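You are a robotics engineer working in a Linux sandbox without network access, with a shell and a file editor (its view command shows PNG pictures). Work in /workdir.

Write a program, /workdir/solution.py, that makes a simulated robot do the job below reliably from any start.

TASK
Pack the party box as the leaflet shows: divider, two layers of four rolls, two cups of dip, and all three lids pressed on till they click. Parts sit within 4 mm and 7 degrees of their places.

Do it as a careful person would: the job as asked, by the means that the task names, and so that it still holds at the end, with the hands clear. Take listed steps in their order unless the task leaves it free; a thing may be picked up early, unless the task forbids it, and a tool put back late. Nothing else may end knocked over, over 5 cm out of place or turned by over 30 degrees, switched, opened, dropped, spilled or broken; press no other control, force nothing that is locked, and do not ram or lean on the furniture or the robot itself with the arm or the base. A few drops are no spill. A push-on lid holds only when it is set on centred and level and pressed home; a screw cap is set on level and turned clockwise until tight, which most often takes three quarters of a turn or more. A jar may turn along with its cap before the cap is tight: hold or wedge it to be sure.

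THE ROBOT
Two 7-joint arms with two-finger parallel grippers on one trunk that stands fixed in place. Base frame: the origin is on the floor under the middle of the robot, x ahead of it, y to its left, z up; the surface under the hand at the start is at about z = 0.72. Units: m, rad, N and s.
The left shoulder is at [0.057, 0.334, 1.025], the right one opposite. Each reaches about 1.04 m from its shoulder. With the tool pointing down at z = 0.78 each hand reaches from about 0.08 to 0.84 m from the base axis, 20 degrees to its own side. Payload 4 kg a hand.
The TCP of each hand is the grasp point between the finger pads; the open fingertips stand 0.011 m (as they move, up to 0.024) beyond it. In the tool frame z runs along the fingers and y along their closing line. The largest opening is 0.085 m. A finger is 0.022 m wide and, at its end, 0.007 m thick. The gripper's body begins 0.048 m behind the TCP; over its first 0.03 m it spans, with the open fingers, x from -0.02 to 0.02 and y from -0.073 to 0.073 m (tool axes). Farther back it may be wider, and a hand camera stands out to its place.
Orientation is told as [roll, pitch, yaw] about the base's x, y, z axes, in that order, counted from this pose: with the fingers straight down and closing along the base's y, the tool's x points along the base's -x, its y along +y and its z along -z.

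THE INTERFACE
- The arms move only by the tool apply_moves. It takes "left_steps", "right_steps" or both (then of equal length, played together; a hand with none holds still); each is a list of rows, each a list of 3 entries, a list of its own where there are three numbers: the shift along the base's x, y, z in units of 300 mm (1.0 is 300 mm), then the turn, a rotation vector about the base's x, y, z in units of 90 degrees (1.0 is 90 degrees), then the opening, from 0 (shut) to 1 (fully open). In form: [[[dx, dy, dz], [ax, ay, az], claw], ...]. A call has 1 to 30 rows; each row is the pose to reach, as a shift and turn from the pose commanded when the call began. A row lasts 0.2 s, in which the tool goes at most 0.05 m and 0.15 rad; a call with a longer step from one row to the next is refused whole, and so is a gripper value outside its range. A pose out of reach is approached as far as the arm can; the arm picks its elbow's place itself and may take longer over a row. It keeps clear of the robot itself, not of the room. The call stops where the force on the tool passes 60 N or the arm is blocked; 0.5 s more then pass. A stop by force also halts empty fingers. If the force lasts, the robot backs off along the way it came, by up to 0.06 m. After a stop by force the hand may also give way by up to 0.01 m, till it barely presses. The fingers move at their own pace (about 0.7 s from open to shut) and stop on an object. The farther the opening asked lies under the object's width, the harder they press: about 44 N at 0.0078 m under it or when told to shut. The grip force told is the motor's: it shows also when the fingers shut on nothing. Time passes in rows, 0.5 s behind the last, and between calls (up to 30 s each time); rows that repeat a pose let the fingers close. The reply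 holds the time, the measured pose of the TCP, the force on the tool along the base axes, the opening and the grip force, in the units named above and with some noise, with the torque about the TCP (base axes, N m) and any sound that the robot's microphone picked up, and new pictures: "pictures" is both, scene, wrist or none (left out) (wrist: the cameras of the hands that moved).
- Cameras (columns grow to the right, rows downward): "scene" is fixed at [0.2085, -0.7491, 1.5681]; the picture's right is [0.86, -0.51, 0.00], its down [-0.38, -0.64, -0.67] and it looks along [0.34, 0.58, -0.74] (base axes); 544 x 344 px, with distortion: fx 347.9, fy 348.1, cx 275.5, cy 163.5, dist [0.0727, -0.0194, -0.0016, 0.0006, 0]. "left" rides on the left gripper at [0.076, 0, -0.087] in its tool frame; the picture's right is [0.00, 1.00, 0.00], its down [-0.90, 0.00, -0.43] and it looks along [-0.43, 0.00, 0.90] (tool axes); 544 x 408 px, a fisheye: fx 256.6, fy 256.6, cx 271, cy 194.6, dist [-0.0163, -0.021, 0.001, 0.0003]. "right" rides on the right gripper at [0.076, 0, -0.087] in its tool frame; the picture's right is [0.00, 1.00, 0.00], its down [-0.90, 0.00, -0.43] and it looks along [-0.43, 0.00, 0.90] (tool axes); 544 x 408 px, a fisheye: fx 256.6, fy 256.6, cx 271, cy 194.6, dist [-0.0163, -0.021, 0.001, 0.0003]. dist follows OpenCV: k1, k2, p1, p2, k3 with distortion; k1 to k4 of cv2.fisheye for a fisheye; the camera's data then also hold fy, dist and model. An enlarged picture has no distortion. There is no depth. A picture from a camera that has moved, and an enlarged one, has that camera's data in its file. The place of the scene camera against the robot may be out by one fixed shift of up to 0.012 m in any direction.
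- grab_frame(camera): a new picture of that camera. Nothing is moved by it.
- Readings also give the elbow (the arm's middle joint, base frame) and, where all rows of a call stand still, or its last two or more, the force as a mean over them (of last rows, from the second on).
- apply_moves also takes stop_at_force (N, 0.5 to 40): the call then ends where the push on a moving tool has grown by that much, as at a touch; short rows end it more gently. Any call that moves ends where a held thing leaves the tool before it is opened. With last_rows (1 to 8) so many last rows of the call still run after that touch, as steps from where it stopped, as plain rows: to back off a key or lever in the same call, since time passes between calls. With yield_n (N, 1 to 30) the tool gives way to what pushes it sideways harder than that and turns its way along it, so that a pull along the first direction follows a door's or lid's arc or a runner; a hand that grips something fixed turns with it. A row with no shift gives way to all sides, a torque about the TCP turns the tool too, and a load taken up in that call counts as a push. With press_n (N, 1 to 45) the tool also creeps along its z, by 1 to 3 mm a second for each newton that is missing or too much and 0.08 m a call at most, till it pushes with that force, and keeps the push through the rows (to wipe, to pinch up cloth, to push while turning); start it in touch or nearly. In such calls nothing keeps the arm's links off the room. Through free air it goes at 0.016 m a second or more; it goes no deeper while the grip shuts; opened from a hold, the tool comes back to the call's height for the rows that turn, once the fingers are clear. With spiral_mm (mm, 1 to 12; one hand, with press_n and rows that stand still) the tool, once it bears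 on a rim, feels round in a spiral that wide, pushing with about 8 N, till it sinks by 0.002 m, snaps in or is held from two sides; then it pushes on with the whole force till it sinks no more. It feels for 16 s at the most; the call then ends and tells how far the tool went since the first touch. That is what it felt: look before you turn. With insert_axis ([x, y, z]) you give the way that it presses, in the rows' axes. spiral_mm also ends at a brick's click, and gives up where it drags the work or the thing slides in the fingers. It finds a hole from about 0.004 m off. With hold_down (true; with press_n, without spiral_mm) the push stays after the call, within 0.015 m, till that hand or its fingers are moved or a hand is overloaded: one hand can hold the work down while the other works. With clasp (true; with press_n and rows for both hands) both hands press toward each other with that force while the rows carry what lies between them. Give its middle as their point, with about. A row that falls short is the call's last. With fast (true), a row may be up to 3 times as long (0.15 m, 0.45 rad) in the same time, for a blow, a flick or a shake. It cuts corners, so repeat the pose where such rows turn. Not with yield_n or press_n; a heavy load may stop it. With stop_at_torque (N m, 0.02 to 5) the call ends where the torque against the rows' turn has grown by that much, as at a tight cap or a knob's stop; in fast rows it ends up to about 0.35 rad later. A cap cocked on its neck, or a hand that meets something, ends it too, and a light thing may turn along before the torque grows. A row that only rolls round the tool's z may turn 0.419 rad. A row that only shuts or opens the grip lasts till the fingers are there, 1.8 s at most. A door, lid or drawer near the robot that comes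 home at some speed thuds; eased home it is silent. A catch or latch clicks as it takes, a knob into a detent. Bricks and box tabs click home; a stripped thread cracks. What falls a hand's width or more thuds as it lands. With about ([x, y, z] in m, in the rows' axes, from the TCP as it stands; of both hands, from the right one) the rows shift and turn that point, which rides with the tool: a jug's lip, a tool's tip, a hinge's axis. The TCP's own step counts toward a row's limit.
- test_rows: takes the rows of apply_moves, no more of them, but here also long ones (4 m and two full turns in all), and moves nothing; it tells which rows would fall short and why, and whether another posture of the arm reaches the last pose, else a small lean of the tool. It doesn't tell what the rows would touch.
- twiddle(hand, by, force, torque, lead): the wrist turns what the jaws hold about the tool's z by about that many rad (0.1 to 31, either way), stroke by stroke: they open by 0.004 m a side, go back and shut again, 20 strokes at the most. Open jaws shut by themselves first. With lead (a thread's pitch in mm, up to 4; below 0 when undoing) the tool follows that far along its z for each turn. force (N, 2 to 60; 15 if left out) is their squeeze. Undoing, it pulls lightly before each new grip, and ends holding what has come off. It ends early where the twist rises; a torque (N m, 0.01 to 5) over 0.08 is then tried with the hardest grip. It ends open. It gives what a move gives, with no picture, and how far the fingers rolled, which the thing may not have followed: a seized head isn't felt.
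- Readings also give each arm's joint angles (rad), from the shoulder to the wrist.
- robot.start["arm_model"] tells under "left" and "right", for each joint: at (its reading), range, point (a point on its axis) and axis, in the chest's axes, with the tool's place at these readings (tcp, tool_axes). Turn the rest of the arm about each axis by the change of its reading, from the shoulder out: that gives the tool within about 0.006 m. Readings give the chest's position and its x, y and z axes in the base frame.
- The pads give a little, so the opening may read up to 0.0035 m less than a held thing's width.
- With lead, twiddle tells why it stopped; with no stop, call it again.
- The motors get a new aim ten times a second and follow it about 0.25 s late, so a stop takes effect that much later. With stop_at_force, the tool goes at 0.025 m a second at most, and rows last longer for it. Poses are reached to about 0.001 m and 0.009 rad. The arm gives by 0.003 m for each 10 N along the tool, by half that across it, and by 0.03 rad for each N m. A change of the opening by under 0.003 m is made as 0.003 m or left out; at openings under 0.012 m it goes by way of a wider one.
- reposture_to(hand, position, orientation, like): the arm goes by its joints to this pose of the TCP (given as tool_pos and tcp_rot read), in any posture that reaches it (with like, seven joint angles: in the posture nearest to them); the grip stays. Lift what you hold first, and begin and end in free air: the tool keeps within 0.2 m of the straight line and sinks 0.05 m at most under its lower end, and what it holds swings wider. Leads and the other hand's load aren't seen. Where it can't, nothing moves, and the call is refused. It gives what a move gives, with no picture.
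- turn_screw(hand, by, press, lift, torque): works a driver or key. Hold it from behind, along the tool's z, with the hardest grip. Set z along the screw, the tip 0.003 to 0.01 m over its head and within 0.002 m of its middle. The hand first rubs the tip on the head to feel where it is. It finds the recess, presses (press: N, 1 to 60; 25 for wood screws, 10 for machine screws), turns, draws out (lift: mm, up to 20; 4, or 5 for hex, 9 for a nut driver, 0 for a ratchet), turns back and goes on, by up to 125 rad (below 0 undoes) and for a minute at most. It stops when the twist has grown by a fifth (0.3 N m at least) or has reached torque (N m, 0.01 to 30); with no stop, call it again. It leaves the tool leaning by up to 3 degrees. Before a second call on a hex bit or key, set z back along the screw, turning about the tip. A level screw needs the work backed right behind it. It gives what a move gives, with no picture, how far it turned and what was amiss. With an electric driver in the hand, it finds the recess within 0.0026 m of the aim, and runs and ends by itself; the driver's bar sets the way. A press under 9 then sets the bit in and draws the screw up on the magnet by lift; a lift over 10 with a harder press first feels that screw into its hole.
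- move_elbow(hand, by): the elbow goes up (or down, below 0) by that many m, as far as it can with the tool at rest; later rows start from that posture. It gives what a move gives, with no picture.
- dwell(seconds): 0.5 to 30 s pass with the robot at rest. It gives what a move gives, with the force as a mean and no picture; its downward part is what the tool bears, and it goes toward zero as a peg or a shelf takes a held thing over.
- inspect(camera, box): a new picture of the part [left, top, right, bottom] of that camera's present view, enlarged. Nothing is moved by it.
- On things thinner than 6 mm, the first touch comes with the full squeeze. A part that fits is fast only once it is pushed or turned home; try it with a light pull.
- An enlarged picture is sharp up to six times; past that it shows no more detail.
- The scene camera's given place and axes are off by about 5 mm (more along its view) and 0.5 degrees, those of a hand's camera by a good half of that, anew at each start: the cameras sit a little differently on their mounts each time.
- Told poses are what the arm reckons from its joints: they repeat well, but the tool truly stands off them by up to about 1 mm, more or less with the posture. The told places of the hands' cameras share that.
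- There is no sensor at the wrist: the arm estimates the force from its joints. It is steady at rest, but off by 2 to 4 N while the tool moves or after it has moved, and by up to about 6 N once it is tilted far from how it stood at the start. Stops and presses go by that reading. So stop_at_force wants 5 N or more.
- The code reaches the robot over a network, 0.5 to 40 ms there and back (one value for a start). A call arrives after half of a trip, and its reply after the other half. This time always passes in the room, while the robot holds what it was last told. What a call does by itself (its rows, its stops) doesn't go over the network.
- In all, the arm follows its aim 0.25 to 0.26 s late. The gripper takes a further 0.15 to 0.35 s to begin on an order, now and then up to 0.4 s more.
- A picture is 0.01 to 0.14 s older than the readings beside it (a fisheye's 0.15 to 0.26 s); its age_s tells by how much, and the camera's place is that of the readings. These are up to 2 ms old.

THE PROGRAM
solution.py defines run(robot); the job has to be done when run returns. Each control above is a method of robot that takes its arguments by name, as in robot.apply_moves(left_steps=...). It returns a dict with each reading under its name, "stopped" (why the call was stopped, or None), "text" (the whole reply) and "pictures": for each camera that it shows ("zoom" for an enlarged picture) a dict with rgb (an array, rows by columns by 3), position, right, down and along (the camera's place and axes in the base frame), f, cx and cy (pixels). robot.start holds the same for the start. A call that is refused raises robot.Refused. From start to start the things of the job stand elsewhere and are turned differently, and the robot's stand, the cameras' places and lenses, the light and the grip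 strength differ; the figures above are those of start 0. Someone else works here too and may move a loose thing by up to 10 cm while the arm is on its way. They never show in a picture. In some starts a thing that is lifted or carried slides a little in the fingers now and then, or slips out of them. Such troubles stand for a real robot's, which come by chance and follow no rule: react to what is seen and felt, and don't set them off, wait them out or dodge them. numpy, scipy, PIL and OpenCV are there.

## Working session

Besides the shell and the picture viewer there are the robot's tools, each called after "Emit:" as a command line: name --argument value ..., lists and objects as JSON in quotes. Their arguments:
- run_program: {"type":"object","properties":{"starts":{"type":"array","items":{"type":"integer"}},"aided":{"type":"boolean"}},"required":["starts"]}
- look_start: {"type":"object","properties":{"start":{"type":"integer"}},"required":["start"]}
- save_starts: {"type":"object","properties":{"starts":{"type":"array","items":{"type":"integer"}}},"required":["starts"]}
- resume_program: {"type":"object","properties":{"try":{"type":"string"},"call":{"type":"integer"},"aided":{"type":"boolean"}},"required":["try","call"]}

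Start 0 reads:
clock: 0.0
left_tool_pos: [0.4781, 0.2588, 1.0358]
left_tcp_rot: [0.0, 0.002, 0.002]
left_wrist_force: [0.0, 0.0, 0.0]
left_torque: [0.0, 0.0, 0.0]
left_gripper_width: 0.0853
left_gripper_force: 0.1
left_joint angles: [-0.625, 0.756, -1.538, 1.517, 0.752, 1.588, 2.255]
left_elbow: [0.283, 0.505, 1.336]
right_tool_pos: [0.4526, -0.0815, 1.0491]
right_tcp_rot: [-0.002, 0.0, -0.002]
right_wrist_force: [0.0, 0.0, 0.0]
right_torque: [0.0, 0.0, 0.0]
right_gripper_width: 0.0853
right_gripper_force: 0.0
right_joint angles: [0.382, 0.396, -0.276, 1.367, 0.108, 1.395, 2.484]
right_elbow: [0.2119, -0.275, 1.4139]
chest position: [-0.0, -0.0001, 1.0248]
chest axes: [[1.0, 0.0, 0.0], [0.0, 1.0, 0.0], [0.0, 0.0, 1.0]]
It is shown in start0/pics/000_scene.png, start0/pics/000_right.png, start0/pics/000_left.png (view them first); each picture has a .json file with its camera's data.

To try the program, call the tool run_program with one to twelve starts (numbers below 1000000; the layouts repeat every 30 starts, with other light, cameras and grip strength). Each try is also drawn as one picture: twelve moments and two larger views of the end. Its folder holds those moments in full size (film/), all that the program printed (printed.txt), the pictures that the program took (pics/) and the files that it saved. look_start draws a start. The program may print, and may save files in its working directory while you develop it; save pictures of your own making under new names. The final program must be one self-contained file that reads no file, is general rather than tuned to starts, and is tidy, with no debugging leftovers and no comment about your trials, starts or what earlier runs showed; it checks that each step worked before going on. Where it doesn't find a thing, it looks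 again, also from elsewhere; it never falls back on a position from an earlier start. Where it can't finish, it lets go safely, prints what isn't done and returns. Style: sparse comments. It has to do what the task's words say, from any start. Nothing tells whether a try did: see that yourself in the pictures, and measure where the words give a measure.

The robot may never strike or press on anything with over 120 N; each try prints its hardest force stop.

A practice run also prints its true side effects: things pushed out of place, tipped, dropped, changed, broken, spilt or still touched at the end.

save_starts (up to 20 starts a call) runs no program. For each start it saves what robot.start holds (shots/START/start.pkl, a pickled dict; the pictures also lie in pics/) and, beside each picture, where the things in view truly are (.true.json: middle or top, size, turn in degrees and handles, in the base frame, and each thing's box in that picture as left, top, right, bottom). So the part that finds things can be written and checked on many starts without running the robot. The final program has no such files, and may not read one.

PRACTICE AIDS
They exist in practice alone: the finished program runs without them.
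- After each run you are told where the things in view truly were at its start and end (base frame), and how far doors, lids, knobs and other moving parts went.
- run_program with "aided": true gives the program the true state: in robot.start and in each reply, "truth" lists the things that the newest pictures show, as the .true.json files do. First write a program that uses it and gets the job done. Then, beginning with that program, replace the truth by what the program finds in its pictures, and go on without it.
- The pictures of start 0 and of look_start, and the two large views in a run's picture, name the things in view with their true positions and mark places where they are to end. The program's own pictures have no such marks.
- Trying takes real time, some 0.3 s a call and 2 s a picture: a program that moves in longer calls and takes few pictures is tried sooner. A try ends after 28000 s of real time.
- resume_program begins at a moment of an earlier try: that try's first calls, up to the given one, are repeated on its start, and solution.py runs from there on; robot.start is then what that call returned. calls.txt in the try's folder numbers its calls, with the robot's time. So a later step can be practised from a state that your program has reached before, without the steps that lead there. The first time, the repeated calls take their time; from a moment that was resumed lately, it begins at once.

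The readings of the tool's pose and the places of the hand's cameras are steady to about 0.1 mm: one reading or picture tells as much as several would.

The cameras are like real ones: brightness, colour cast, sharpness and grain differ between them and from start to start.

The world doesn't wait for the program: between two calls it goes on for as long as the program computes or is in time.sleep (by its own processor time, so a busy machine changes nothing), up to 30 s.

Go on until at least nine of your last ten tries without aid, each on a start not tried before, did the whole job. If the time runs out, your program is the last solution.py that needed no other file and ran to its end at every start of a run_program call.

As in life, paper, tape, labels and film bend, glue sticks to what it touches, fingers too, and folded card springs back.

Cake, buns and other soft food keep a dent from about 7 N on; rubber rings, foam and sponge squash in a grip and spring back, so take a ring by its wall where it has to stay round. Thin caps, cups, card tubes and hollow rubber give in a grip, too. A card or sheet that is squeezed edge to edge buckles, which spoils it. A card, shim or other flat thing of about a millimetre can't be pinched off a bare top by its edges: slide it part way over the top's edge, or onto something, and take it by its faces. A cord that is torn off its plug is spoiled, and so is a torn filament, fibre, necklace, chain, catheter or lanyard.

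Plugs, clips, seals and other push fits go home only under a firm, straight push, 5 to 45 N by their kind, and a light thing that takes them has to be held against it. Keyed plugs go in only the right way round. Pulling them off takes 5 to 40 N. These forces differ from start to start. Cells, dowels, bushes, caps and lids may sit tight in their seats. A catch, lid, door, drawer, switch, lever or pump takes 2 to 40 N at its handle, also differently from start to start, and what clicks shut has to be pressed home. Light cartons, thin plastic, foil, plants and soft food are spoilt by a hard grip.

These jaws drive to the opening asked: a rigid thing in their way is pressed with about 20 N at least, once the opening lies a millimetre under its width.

```bash
cd /workdir; ls -laR . | head -50; cat start0/pics/*.json
```

```text
.:
total 16
drwxr-xr-x  4 agent agent 4096 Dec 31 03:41 .
drwxr-xr-x 22 root  root  4096 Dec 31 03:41 ..
drwxr-xr-x  2 agent agent 4096 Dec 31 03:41 pics
drwxr-xr-x  3 agent agent 4096 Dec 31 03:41 start0

./pics:
total 8
drwxr-xr-x 2 agent agent 4096 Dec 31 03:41 .
drwxr-xr-x 4 agent agent 4096 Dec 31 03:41 ..

./start0:
total 12
drwxr-xr-x 3 agent agent 4096 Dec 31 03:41 .
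drwxr-xr-x 4 agent agent 4096 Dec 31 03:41 ..
drwxr-xr-x 2 agent agent 4096 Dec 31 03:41 pics

./start0/pics:
total 1012
drwxr-xr-x 2 agent agent   4096 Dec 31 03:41 .
drwxr-xr-x 3 agent agent   4096 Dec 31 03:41 ..
-rw-r--r-- 1 agent agent    270 Jan  1  1970 000_left.json
-rw-r--r-- 1 agent agent 308428 Jan  1  1970 000_left.png
-rw-r--r-- 1 agent agent    272 Jan  1  1970 000_right.json
-rw-r--r-- 1 agent agent 365269 Jan  1  1970 000_right.png
-rw-r--r-- 1 agent agent    278 Jan  1  1970 000_scene.json
-rw-r--r-- 1 agent agent 333925 Jan  1  1970 000_scene.png
{"position": [0.4024, 0.2594, 1.1232], "right": [-0.0021, 1.0, -0.0014], "down": [0.9033, 0.0025, 0.429], "along": [0.429, -0.0003, -0.9033], "f": 256.6, "cx": 271.0, "cy": 194.6, "fy": 256.6, "dist": [-0.0163, -0.021, 0.001, 0.0003], "model": "fisheye", "age_s": 0.193}{"position": [0.3767, -0.0815, 1.1365], "right": [0.0005, 1.0, -0.0024], "down": [0.9025, 0.0005, 0.4307], "along": [0.4307, -0.0024, -0.9025], "f": 256.6, "cx": 271.0, "cy": 194.6, "fy": 256.6, "dist": [-0.0163, -0.021, 0.001, 0.0003], "model": "fisheye", "age_s": 0.223}{"position": [0.2085, -0.7491, 1.5681], "right": [0.8612, -0.5082, 0.0], "down": [-0.3775, -0.6396, -0.6697], "along": [0.3404, 0.5767, -0.7427], "f": 347.9, "cx": 275.5, "cy": 163.5, "fy": 348.1, "dist": [0.0727, -0.0194, -0.0016, 0.0006, 0], "model": "radial", "age_s": 0.077}
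```

View /workdir/start0/pics/000_scene.png

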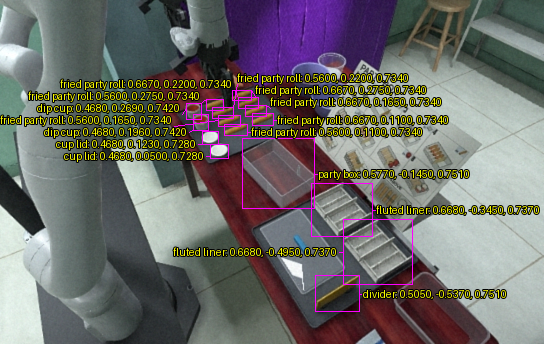

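View /workdir/start0/pics/000_right.png

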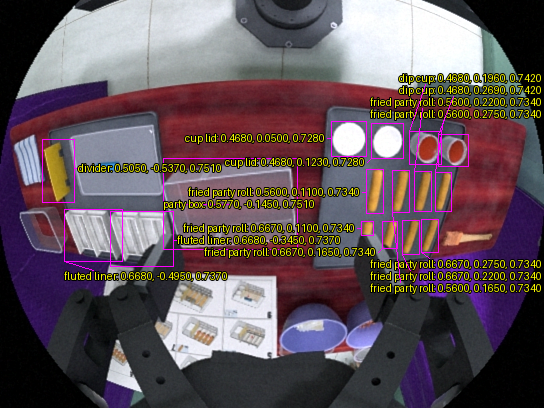

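View /workdir/start0/pics/000_left.png

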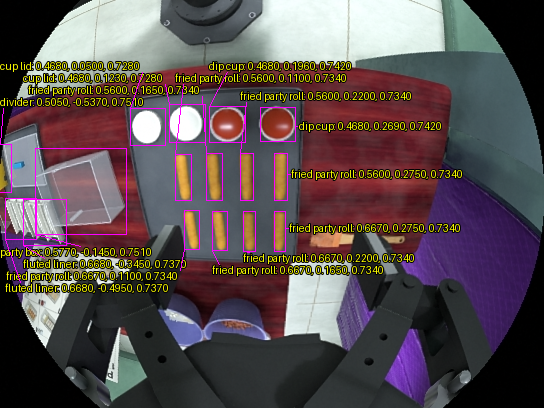

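Emit:
save_starts --starts '[0,1,2,3,4,5,6,7,8,9,10,11,12,13,14,15,16,17,18,19]'

```text
shots/0: start.pkl, pics/000_scene.true.json, pics/000_right.true.json, pics/000_left.true.json
shots/1: start.pkl, pics/000_scene.true.json, pics/000_right.true.json, pics/000_left.true.json
shots/2: start.pkl, pics/000_scene.true.json, pics/000_right.true.json, pics/000_left.true.json
shots/3: start.pkl, pics/000_scene.true.json, pics/000_right.true.json, pics/000_left.true.json
shots/4: start.pkl, pics/000_scene.true.json, pics/000_right.true.json, pics/000_left.true.json
shots/5: start.pkl, pics/000_scene.true.json, pics/000_right.true.json, pics/000_left.true.json
shots/6: start.pkl, pics/000_scene.true.json, pics/000_right.true.json, pics/000_left.true.json
shots/7: start.pkl, pics/000_scene.true.json, pics/000_right.true.json, pics/000_left.true.json
shots/8: start.pkl, pics/000_scene.true.json, pics/000_right.true.json, pics/000_left.true.json
shots/9: start.pkl, pics/000_scene.true.json, pics/000_right.true.json, pics/000_left.true.json
shots/10: start.pkl, pics/000_scene.true.json, pics/000_right.true.json, pics/000_left.true.json
shots/11: start.pkl, pics/000_scene.true.json, pics/000_right.true.json, pics/000_left.true.json
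shots/12: start.pkl, pics/000_scene.true.json, pics/000_right.true.json, pics/000_left.true.json
shots/13: start.pkl, pics/000_scene.true.json, pics/000_right.true.json, pics/000_left.true.json
shots/14: start.pkl, pics/000_scene.true.json, pics/000_right.true.json, pics/000_left.true.json
shots/15: start.pkl, pics/000_scene.true.json, pics/000_right.true.json, pics/000_left.true.json
shots/16: start.pkl, pics/000_scene.true.json, pics/000_right.true.json, pics/000_left.true.json
shots/17: start.pkl, pics/000_scene.true.json, pics/000_right.true.json, pics/000_left.true.json
shots/18: start.pkl, pics/000_scene.true.json, pics/000_right.true.json, pics/000_left.true.json
shots/19: start.pkl, pics/000_scene.true.json, pics/000_right.true.json, pics/000_left.true.json
```

Emit:
look_start --start 1

```text
clock: 0.0
left_tool_pos: [0.4347, 0.1486, 1.067]
left_tcp_rot: [0.0, 0.002, 0.002]
left_wrist_force: [0.0, 0.0, 0.0]
left_torque: [0.0, 0.0, 0.0]
left_gripper_width: 0.0853
left_gripper_force: 0.1
left_joint angles: [-0.005, 0.319, -0.634, 1.473, 0.188, 1.412, 2.508]
left_elbow: [0.189, 0.3369, 1.425]
right_tool_pos: [0.4576, -0.2934, 1.0345]
right_tcp_rot: [0.0, -0.002, 0.002]
right_wrist_force: [0.0, 0.0, 0.0]
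right_torque: [0.0, 0.0, 0.0]
right_gripper_width: 0.0853
right_gripper_force: 0.1
right_joint angles: [-0.771, 0.665, -1.508, 1.6, 0.667, 1.506, 2.374]
right_elbow: [0.2349, -0.516, 1.3601]
chest position: [0.0001, 0.0, 1.0249]
chest axes: [[1.0, 0.0004, 0.0], [-0.0004, 1.0, 0.0], [0.0, 0.0, 1.0]]
pictures: runs/002_start1/pics/000_scene.png, runs/002_start1/pics/000_right.png, runs/002_start1/pics/000_left.png
```

```bash
cd /workdir; ls -R shots/0 runs; cat shots/0/pics/000_scene.true.json; echo; cat shots/0/pics/000_right.true.json; python3 -c "
import pickle
d=pickle.load(open('shots/0/start.pkl','rb'))
for k,v in d.items():
    if k=='pictures':
        for c,p in v.items(): print(c,{a:(b if a!='rgb' else b.shape) for a,b in p.items()})
    else: print(k,repr(v))
"; nproc; free -g; python3 -c "import cv2,scipy,numpy,sys;print(cv2.__version__,scipy.__version__,numpy.__version__,sys.version)"; pip list 2>/dev/null
```

```text
runs:
002_start1

runs/002_start1:
pics

runs/002_start1/pics:
000_left.json
000_left.png
000_right.json
000_right.png
000_scene.json
000_scene.png

shots/0:
pics
start.pkl

shots/0/pics:
000_left.json
000_left.png
000_left.true.json
000_right.json
000_right.png
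000_right.true.json
000_scene.json
000_scene.png
000_scene.true.json
{"time_s": 0.0, "things": [{"name": "party box", "centre": [0.577, -0.145, 0.751], "size": [0.205, 0.125, 0.062], "yaw": -84.0, "tilt": 0, "foot_top_z": [0.72, 0.782], "box": [242, 138, 314, 208]}, {"name": "divider", "centre": [0.505, -0.537, 0.751], "size": [0.003, 0.118, 0.054], "yaw": -90.0, "tilt": 0, "foot_top_z": [0.724, 0.778], "box": [315, 275, 359, 311]}, {"name": "fluted liner", "centre": [0.668, -0.345, 0.737], "size": [0.127, 0.114, 0.026], "yaw": -90.0, "tilt": 0, "foot_top_z": [0.724, 0.75], "box": [311, 183, 372, 236]}, {"name": "fried party roll", "centre": [0.667, 0.275, 0.734], "size": [0.084, 0.021, 0.02], "yaw": 0.0, "tilt": 0, "foot_top_z": [0.724, 0.744], "box": [232, 90, 251, 100]}, {"name": "fried party roll", "centre": [0.667, 0.22, 0.734], "size": [0.084, 0.021, 0.02], "yaw": 0.0, "tilt": 0, "foot_top_z": [0.724, 0.744], "box": [238, 97, 258, 108]}, {"name": "fried party roll", "centre": [0.667, 0.165, 0.734], "size": [0.084, 0.021, 0.02], "yaw": 0.0, "tilt": 0, "foot_top_z": [0.724, 0.744], "box": [245, 105, 266, 116]}, {"name": "fried party roll", "centre": [0.667, 0.11, 0.734], "size": [0.084, 0.021, 0.02], "yaw": 0.0, "tilt": 0, "foot_top_z": [0.724, 0.744], "box": [252, 113, 273, 125]}, {"name": "fluted liner", "centre": [0.668, -0.495, 0.737], "size": [0.127, 0.114, 0.026], "yaw": -90.0, "tilt": 0, "foot_top_z": [0.724, 0.75], "box": [343, 219, 412, 284]}, {"name": "fried party roll", "centre": [0.56, 0.275, 0.734], "size": [0.084, 0.021, 0.02], "yaw": 0.0, "tilt": 0, "foot_top_z": [0.724, 0.744], "box": [206, 99, 223, 110]}, {"name": "fried party roll", "centre": [0.56, 0.22, 0.734], "size": [0.084, 0.021, 0.02], "yaw": 0.0, "tilt": 0, "foot_top_z": [0.724, 0.744], "box":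 [212, 107, 233, 118]}, {"name": "fried party roll", "centre": [0.56, 0.165, 0.734], "size": [0.084, 0.021, 0.02], "yaw": 0.0, "tilt": 0, "foot_top_z": [0.724, 0.744], "box": [218, 115, 240, 126]}, {"name": "fried party roll", "centre": [0.56, 0.11, 0.734], "size": [0.084, 0.021, 0.02], "yaw": 0.0, "tilt": 0, "foot_top_z": [0.724, 0.744], "box": [224, 124, 247, 135]}, {"name": "dip cup", "centre": [0.468, 0.269, 0.742], "size": [0.051, 0.051, 0.036], "yaw": -90.0, "tilt": 0, "foot_top_z": [0.724, 0.76], "box": [186, 103, 201, 119]}, {"name": "dip cup", "centre": [0.468, 0.196, 0.742], "size": [0.051, 0.051, 0.036], "yaw": -90.0, "tilt": 0, "foot_top_z": [0.724, 0.76], "box": [193, 114, 208, 130]}, {"name": "cup lid", "centre": [0.468, 0.123, 0.728], "size": [0.056, 0.056, 0.009], "yaw": -90.0, "tilt": 0, "foot_top_z": [0.724, 0.733], "box": [202, 131, 218, 144]}, {"name": "cup lid", "centre": [0.468, 0.05, 0.728], "size": [0.056, 0.056, 0.009], "yaw": -90.0, "tilt": 0, "foot_top_z": [0.724, 0.733], "box": [210, 144, 228, 158]}]}
{"time_s": 0.0, "things": [{"name": "party box", "centre": [0.577, -0.145, 0.751], "size": [0.205, 0.125, 0.062], "yaw": -84.0, "tilt": 0, "foot_top_z": [0.72, 0.782], "box": [163, 158, 297, 249]}, {"name": "divider", "centre": [0.505, -0.537, 0.751], "size": [0.003, 0.118, 0.054], "yaw": -90.0, "tilt": 0, "foot_top_z": [0.724, 0.778], "box": [42, 139, 74, 202]}, {"name": "fluted liner", "centre": [0.668, -0.345, 0.737], "size": [0.127, 0.114, 0.026], "yaw": -90.0, "tilt": 0, "foot_top_z": [0.724, 0.75], "box": [110, 211, 173, 266]}, {"name": "fried party roll", "centre": [0.667, 0.275, 0.734], "size": [0.084, 0.021, 0.02], "yaw": 0.0, "tilt": 0, "foot_top_z": [0.724, 0.744], "box": [421, 219, 438, 252]}, {"name": "fried party roll", "centre": [0.667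, 0.22, 0.734], "size": [0.084, 0.021, 0.02], "yaw": 0.0, "tilt": 0, "foot_top_z": [0.724, 0.744], "box": [402, 220, 419, 254]}, {"name": "fried party roll", "centre": [0.667, 0.165, 0.734], "size": [0.084, 0.021, 0.02], "yaw": 0.0, "tilt": 0, "foot_top_z": [0.724, 0.744], "box": [382, 221, 397, 248]}, {"name": "fried party roll", "centre": [0.667, 0.11, 0.734], "size": [0.084, 0.021, 0.02], "yaw": 0.0, "tilt": 0, "foot_top_z": [0.724, 0.744], "box": [361, 221, 373, 235]}, {"name": "fluted liner", "centre": [0.668, -0.495, 0.737], "size": [0.127, 0.114, 0.026], "yaw": -90.0, "tilt": 0, "foot_top_z": [0.724, 0.75], "box": [64, 209, 122, 261]}, {"name": "fried party roll", "centre": [0.56, 0.275, 0.734], "size": [0.084, 0.021, 0.02], "yaw": 0.0, "tilt": 0, "foot_top_z": [0.724, 0.744], "box": [435, 172, 451, 211]}, {"name": "fried party roll", "centre": [0.56, 0.22, 0.734], "size": [0.084, 0.021, 0.02], "yaw": 0.0, "tilt": 0, "foot_top_z": [0.724, 0.744], "box": [414, 171, 431, 211]}, {"name": "fried party roll", "centre": [0.56, 0.165, 0.734], "size": [0.084, 0.021, 0.02], "yaw": 0.0, "tilt": 0, "foot_top_z": [0.724, 0.744], "box": [392, 170, 409, 212]}, {"name": "fried party roll", "centre": [0.56, 0.11, 0.734], "size": [0.084, 0.021, 0.02], "yaw": 0.0, "tilt": 0, "foot_top_z": [0.724, 0.744], "box": [366, 169, 383, 213]}, {"name": "dip cup", "centre": [0.468, 0.269, 0.742], "size": [0.051, 0.051, 0.036], "yaw": -90.0, "tilt": 0, "foot_top_z": [0.724, 0.76], "box": [438, 134, 468, 166]}, {"name": "dip cup", "centre": [0.468, 0.196, 0.742], "size": [0.051, 0.051, 0.036], "yaw": -90.0, "tilt": 0, "foot_top_z": [0.724, 0.76], "box": [409, 131, 441, 164]}, {"name": "cup lid", "centre": [0.468, 0.123, 0.728], "size": [0.056, 0.056, 0.009], "yaw": -90.0, "tilt": 0, "foot_top_z":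 [0.724, 0.733], "box": [371, 123, 403, 158]}, {"name": "cup lid", "centre": [0.468, 0.05, 0.728], "size": [0.056, 0.056, 0.009], "yaw": -90.0, "tilt": 0, "foot_top_z": [0.724, 0.733], "box": [331, 121, 366, 156]}]}stopped None
text 'clock: 0.0\nleft_tool_pos: [0.4781, 0.2588, 1.0358]\nleft_tcp_rot: [0.0, 0.002, 0.002]\nleft_wrist_force: [0.0, 0.0, 0.0]\nleft_torque: [0.0, 0.0, 0.0]\nleft_gripper_width: 0.0853\nleft_gripper_force: 0.1\nleft_joint angles: [-0.625, 0.756, -1.538, 1.517, 0.752, 1.588, 2.255]\nleft_elbow: [0.283, 0.505, 1.336]\nright_tool_pos: [0.4526, -0.0815, 1.0491]\nright_tcp_rot: [-0.002, 0.0, -0.002]\nright_wrist_force: [0.0, 0.0, 0.0]\nright_torque: [0.0, 0.0, 0.0]\nright_gripper_width: 0.0853\nright_gripper_force: 0.0\nright_joint angles: [0.382, 0.396, -0.276, 1.367, 0.108, 1.395, 2.484]\nright_elbow: [0.2119, -0.275, 1.4139]\nchest position: [-0.0, -0.0001, 1.0248]\nchest axes: [[1.0, 0.0, 0.0], [0.0, 1.0, 0.0], [0.0, 0.0, 1.0]]'
clock 0.0
left_tool_pos [0.4781, 0.2588, 1.0358]
left_tcp_rot [0.0, 0.002, 0.002]
left_wrist_force [0.0, 0.0, 0.0]
left_torque [0.0, 0.0, 0.0]
left_gripper_width 0.0853
left_gripper_force 0.1
left_joint angles [-0.625, 0.756, -1.538, 1.517, 0.752, 1.588, 2.255]
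left_elbow [0.283, 0.505, 1.336]
right_tool_pos [0.4526, -0.0815, 1.0491]
right_tcp_rot [-0.002, 0.0, -0.002]
right_wrist_force [0.0, 0.0, 0.0]
right_torque [0.0, 0.0, 0.0]
right_gripper_width 0.0853
right_gripper_force 0.0
right_joint angles [0.382, 0.396, -0.276, 1.367, 0.108, 1.395, 2.484]
right_elbow [0.2119, -0.275, 1.4139]
chest position [-0.0, -0.0001, 1.0248]
chest axes [[1.0, 0.0, 0.0], [0.0, 1.0, 0.0], [0.0, 0.0, 1.0]]
scene {'position': array([ 0.2085, -0.7491,  1.5681]), 'right': array([ 0.8612, -0.5082,  0.    ]), 'down': array([-0.3775, -0.6396, -0.6697]), 'along': array([ 0.3404,  0.5767, -0.7427]), 'f': 347.9, 'cx': 275.5, 'cy': 163.5, 'fy': 348.1, 'dist': array([ 0.0727, -0.0194, -0.0016,  0.0006,  0.    ]), 'model': 'radial', 'age_s': 0.077, 'rgb': (344, 544, 3)}
right {'position': array([ 0.3767, -0.0815,  1.1365]), 'right': array([ 5.0e-04,  1.0e+00, -2.4e-03]), 'down': array([9.025e-01, 5.000e-04, 4.307e-01]), 'along': array([ 0.4307, -0.0024, -0.9025]), 'f': 256.6, 'cx': 271.0, 'cy': 194.6, 'fy': 256.6, 'dist': array([-0.0163, -0.021 ,  0.001 ,  0.0003]), 'model': 'fisheye', 'age_s': 0.223, 'rgb': (408, 544, 3)}
left {'position': array([0.4024, 0.2594, 1.1232]), 'right': array([-0.0021,  1.    , -0.0014]), 'down': array([0.9033, 0.0025, 0.429 ]), 'along': array([ 4.290e-01, -3.000e-04, -9.033e-01]), 'f': 256.6, 'cx': 271.0, 'cy': 194.6, 'fy': 256.6, 'dist': array([-0.0163, -0.021 ,  0.001 ,  0.0003]), 'model': 'fisheye', 'age_s': 0.193, 'rgb': (408, 544, 3)}
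arm_model {'left': {'at': [-0.6243, 0.75503, -1.53746, 1.51617, 0.75294, 1.58877, 2.25531], 'range': [[-3.05433, 3.05433], [-2.19911, 2.19911], [-3.05433, 3.05433], [0.03491, 2.53073], [-3.05433, 3.05433], [-2.04204, 2.04204], [-3.05433, 3.05433]], 'point': [[0.06, 0.33, -0.1284], [0.0569, 0.3344, 0.0], [0.1701, 0.4238, 0.1532], [0.2834, 0.5052, 0.3108], [0.4118, 0.341, 0.3187], [0.4788, 0.259, 0.3205], [0.4783, 0.2588, 0.153]], 'axis': [[0.0, 0.0, -1.0], [-0.5845, 0.8114, 0.0], [0.556, 0.4005, 0.7283], [0.5711, 0.4525, -0.6849], [0.6333, -0.7737, 0.0169], [0.7739, 0.6334, -0.0017], [-0.0021, -0.0002, -1.0]], 'slides': [False, False, False, False, False, False, False], 'tcp': [0.478, 0.2588, 0.011], 'tool_axes': [[-1.0, -0.0014, 0.0021], [-0.0014, 1.0, -0.0002], [-0.0021, -0.0002, -1.0]]}, 'right': {'at': [0.38153, 0.39689, -0.27594, 1.36624, 0.10786, 1.39417, 2.48395], 'range': [[-3.05433, 3.05433], [-2.19911, 2.19911], [-3.05433, 3.05433], [0.03491, 2.53073], [-3.05433, 3.05433], [-2.04204, 2.04204], [-3.05433, 3.05433]], 'point': [[0.06, -0.33, -0.1284], [0.062, -0.335, 0.0], [0.1398, -0.3106, 0.194], [0.2116, -0.2752, 0.3887], [0.3703, -0.145, 0.3525], [0.4529, -0.0813, 0.3338], [0.4527, -0.0813, 0.1664]], 'axis': [[0.0, 0.0, 1.0], [-0.3724, 0.9281, 0.0], [-0.3587, -0.1439, -0.9223], [-0.5915, 0.7994, 0.1053], [-0.7799, -0.6004, 0.1768], [-0.6101, 0.7924, -0.0006], [0.0005, 0.0012, 1.0]], 'slides': [False, False, False, False, False, False, False], 'tcp': [0.4526, -0.0815, 0.0243], 'tool_axes': [[-1.0, 0.0014, 0.0005], [0.0014, 1.0, -0.0012], [-0.0005, -0.0012, -1.0]]}}
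2
               total        used        free      shared  buff/cache   available
Mem:               3           0           3           0           0           3
Swap:              0           0           0
4.12.0 1.16.1 2.3.5 3.13.15 (main, Aug  5 2026, 12:25:43) [GCC 15.3.0]
```

View /workdir/runs/002_start1/pics/000_scene.png

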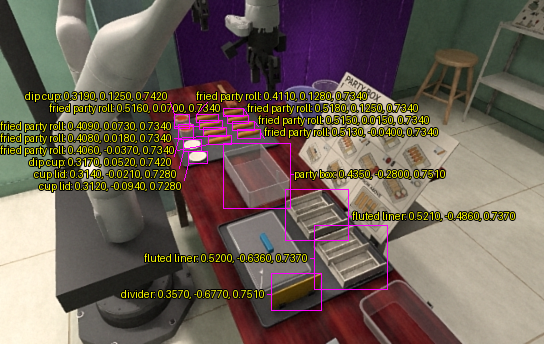

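Emit:
save_starts --starts '[20,21,22,23,24,25,26,27,28,29]'

```text
shots/20: start.pkl, pics/000_scene.true.json, pics/000_right.true.json, pics/000_left.true.json
shots/21: start.pkl, pics/000_scene.true.json, pics/000_right.true.json, pics/000_left.true.json
shots/22: start.pkl, pics/000_scene.true.json, pics/000_right.true.json, pics/000_left.true.json
shots/23: start.pkl, pics/000_scene.true.json, pics/000_right.true.json, pics/000_left.true.json
shots/24: start.pkl, pics/000_scene.true.json, pics/000_right.true.json, pics/000_left.true.json
shots/25: start.pkl, pics/000_scene.true.json, pics/000_right.true.json, pics/000_left.true.json
shots/26: start.pkl, pics/000_scene.true.json, pics/000_right.true.json, pics/000_left.true.json
shots/27: start.pkl, pics/000_scene.true.json, pics/000_right.true.json, pics/000_left.true.json
shots/28: start.pkl, pics/000_scene.true.json, pics/000_right.true.json, pics/000_left.true.json
shots/29: start.pkl, pics/000_scene.true.json, pics/000_right.true.json, pics/000_left.true.json
```

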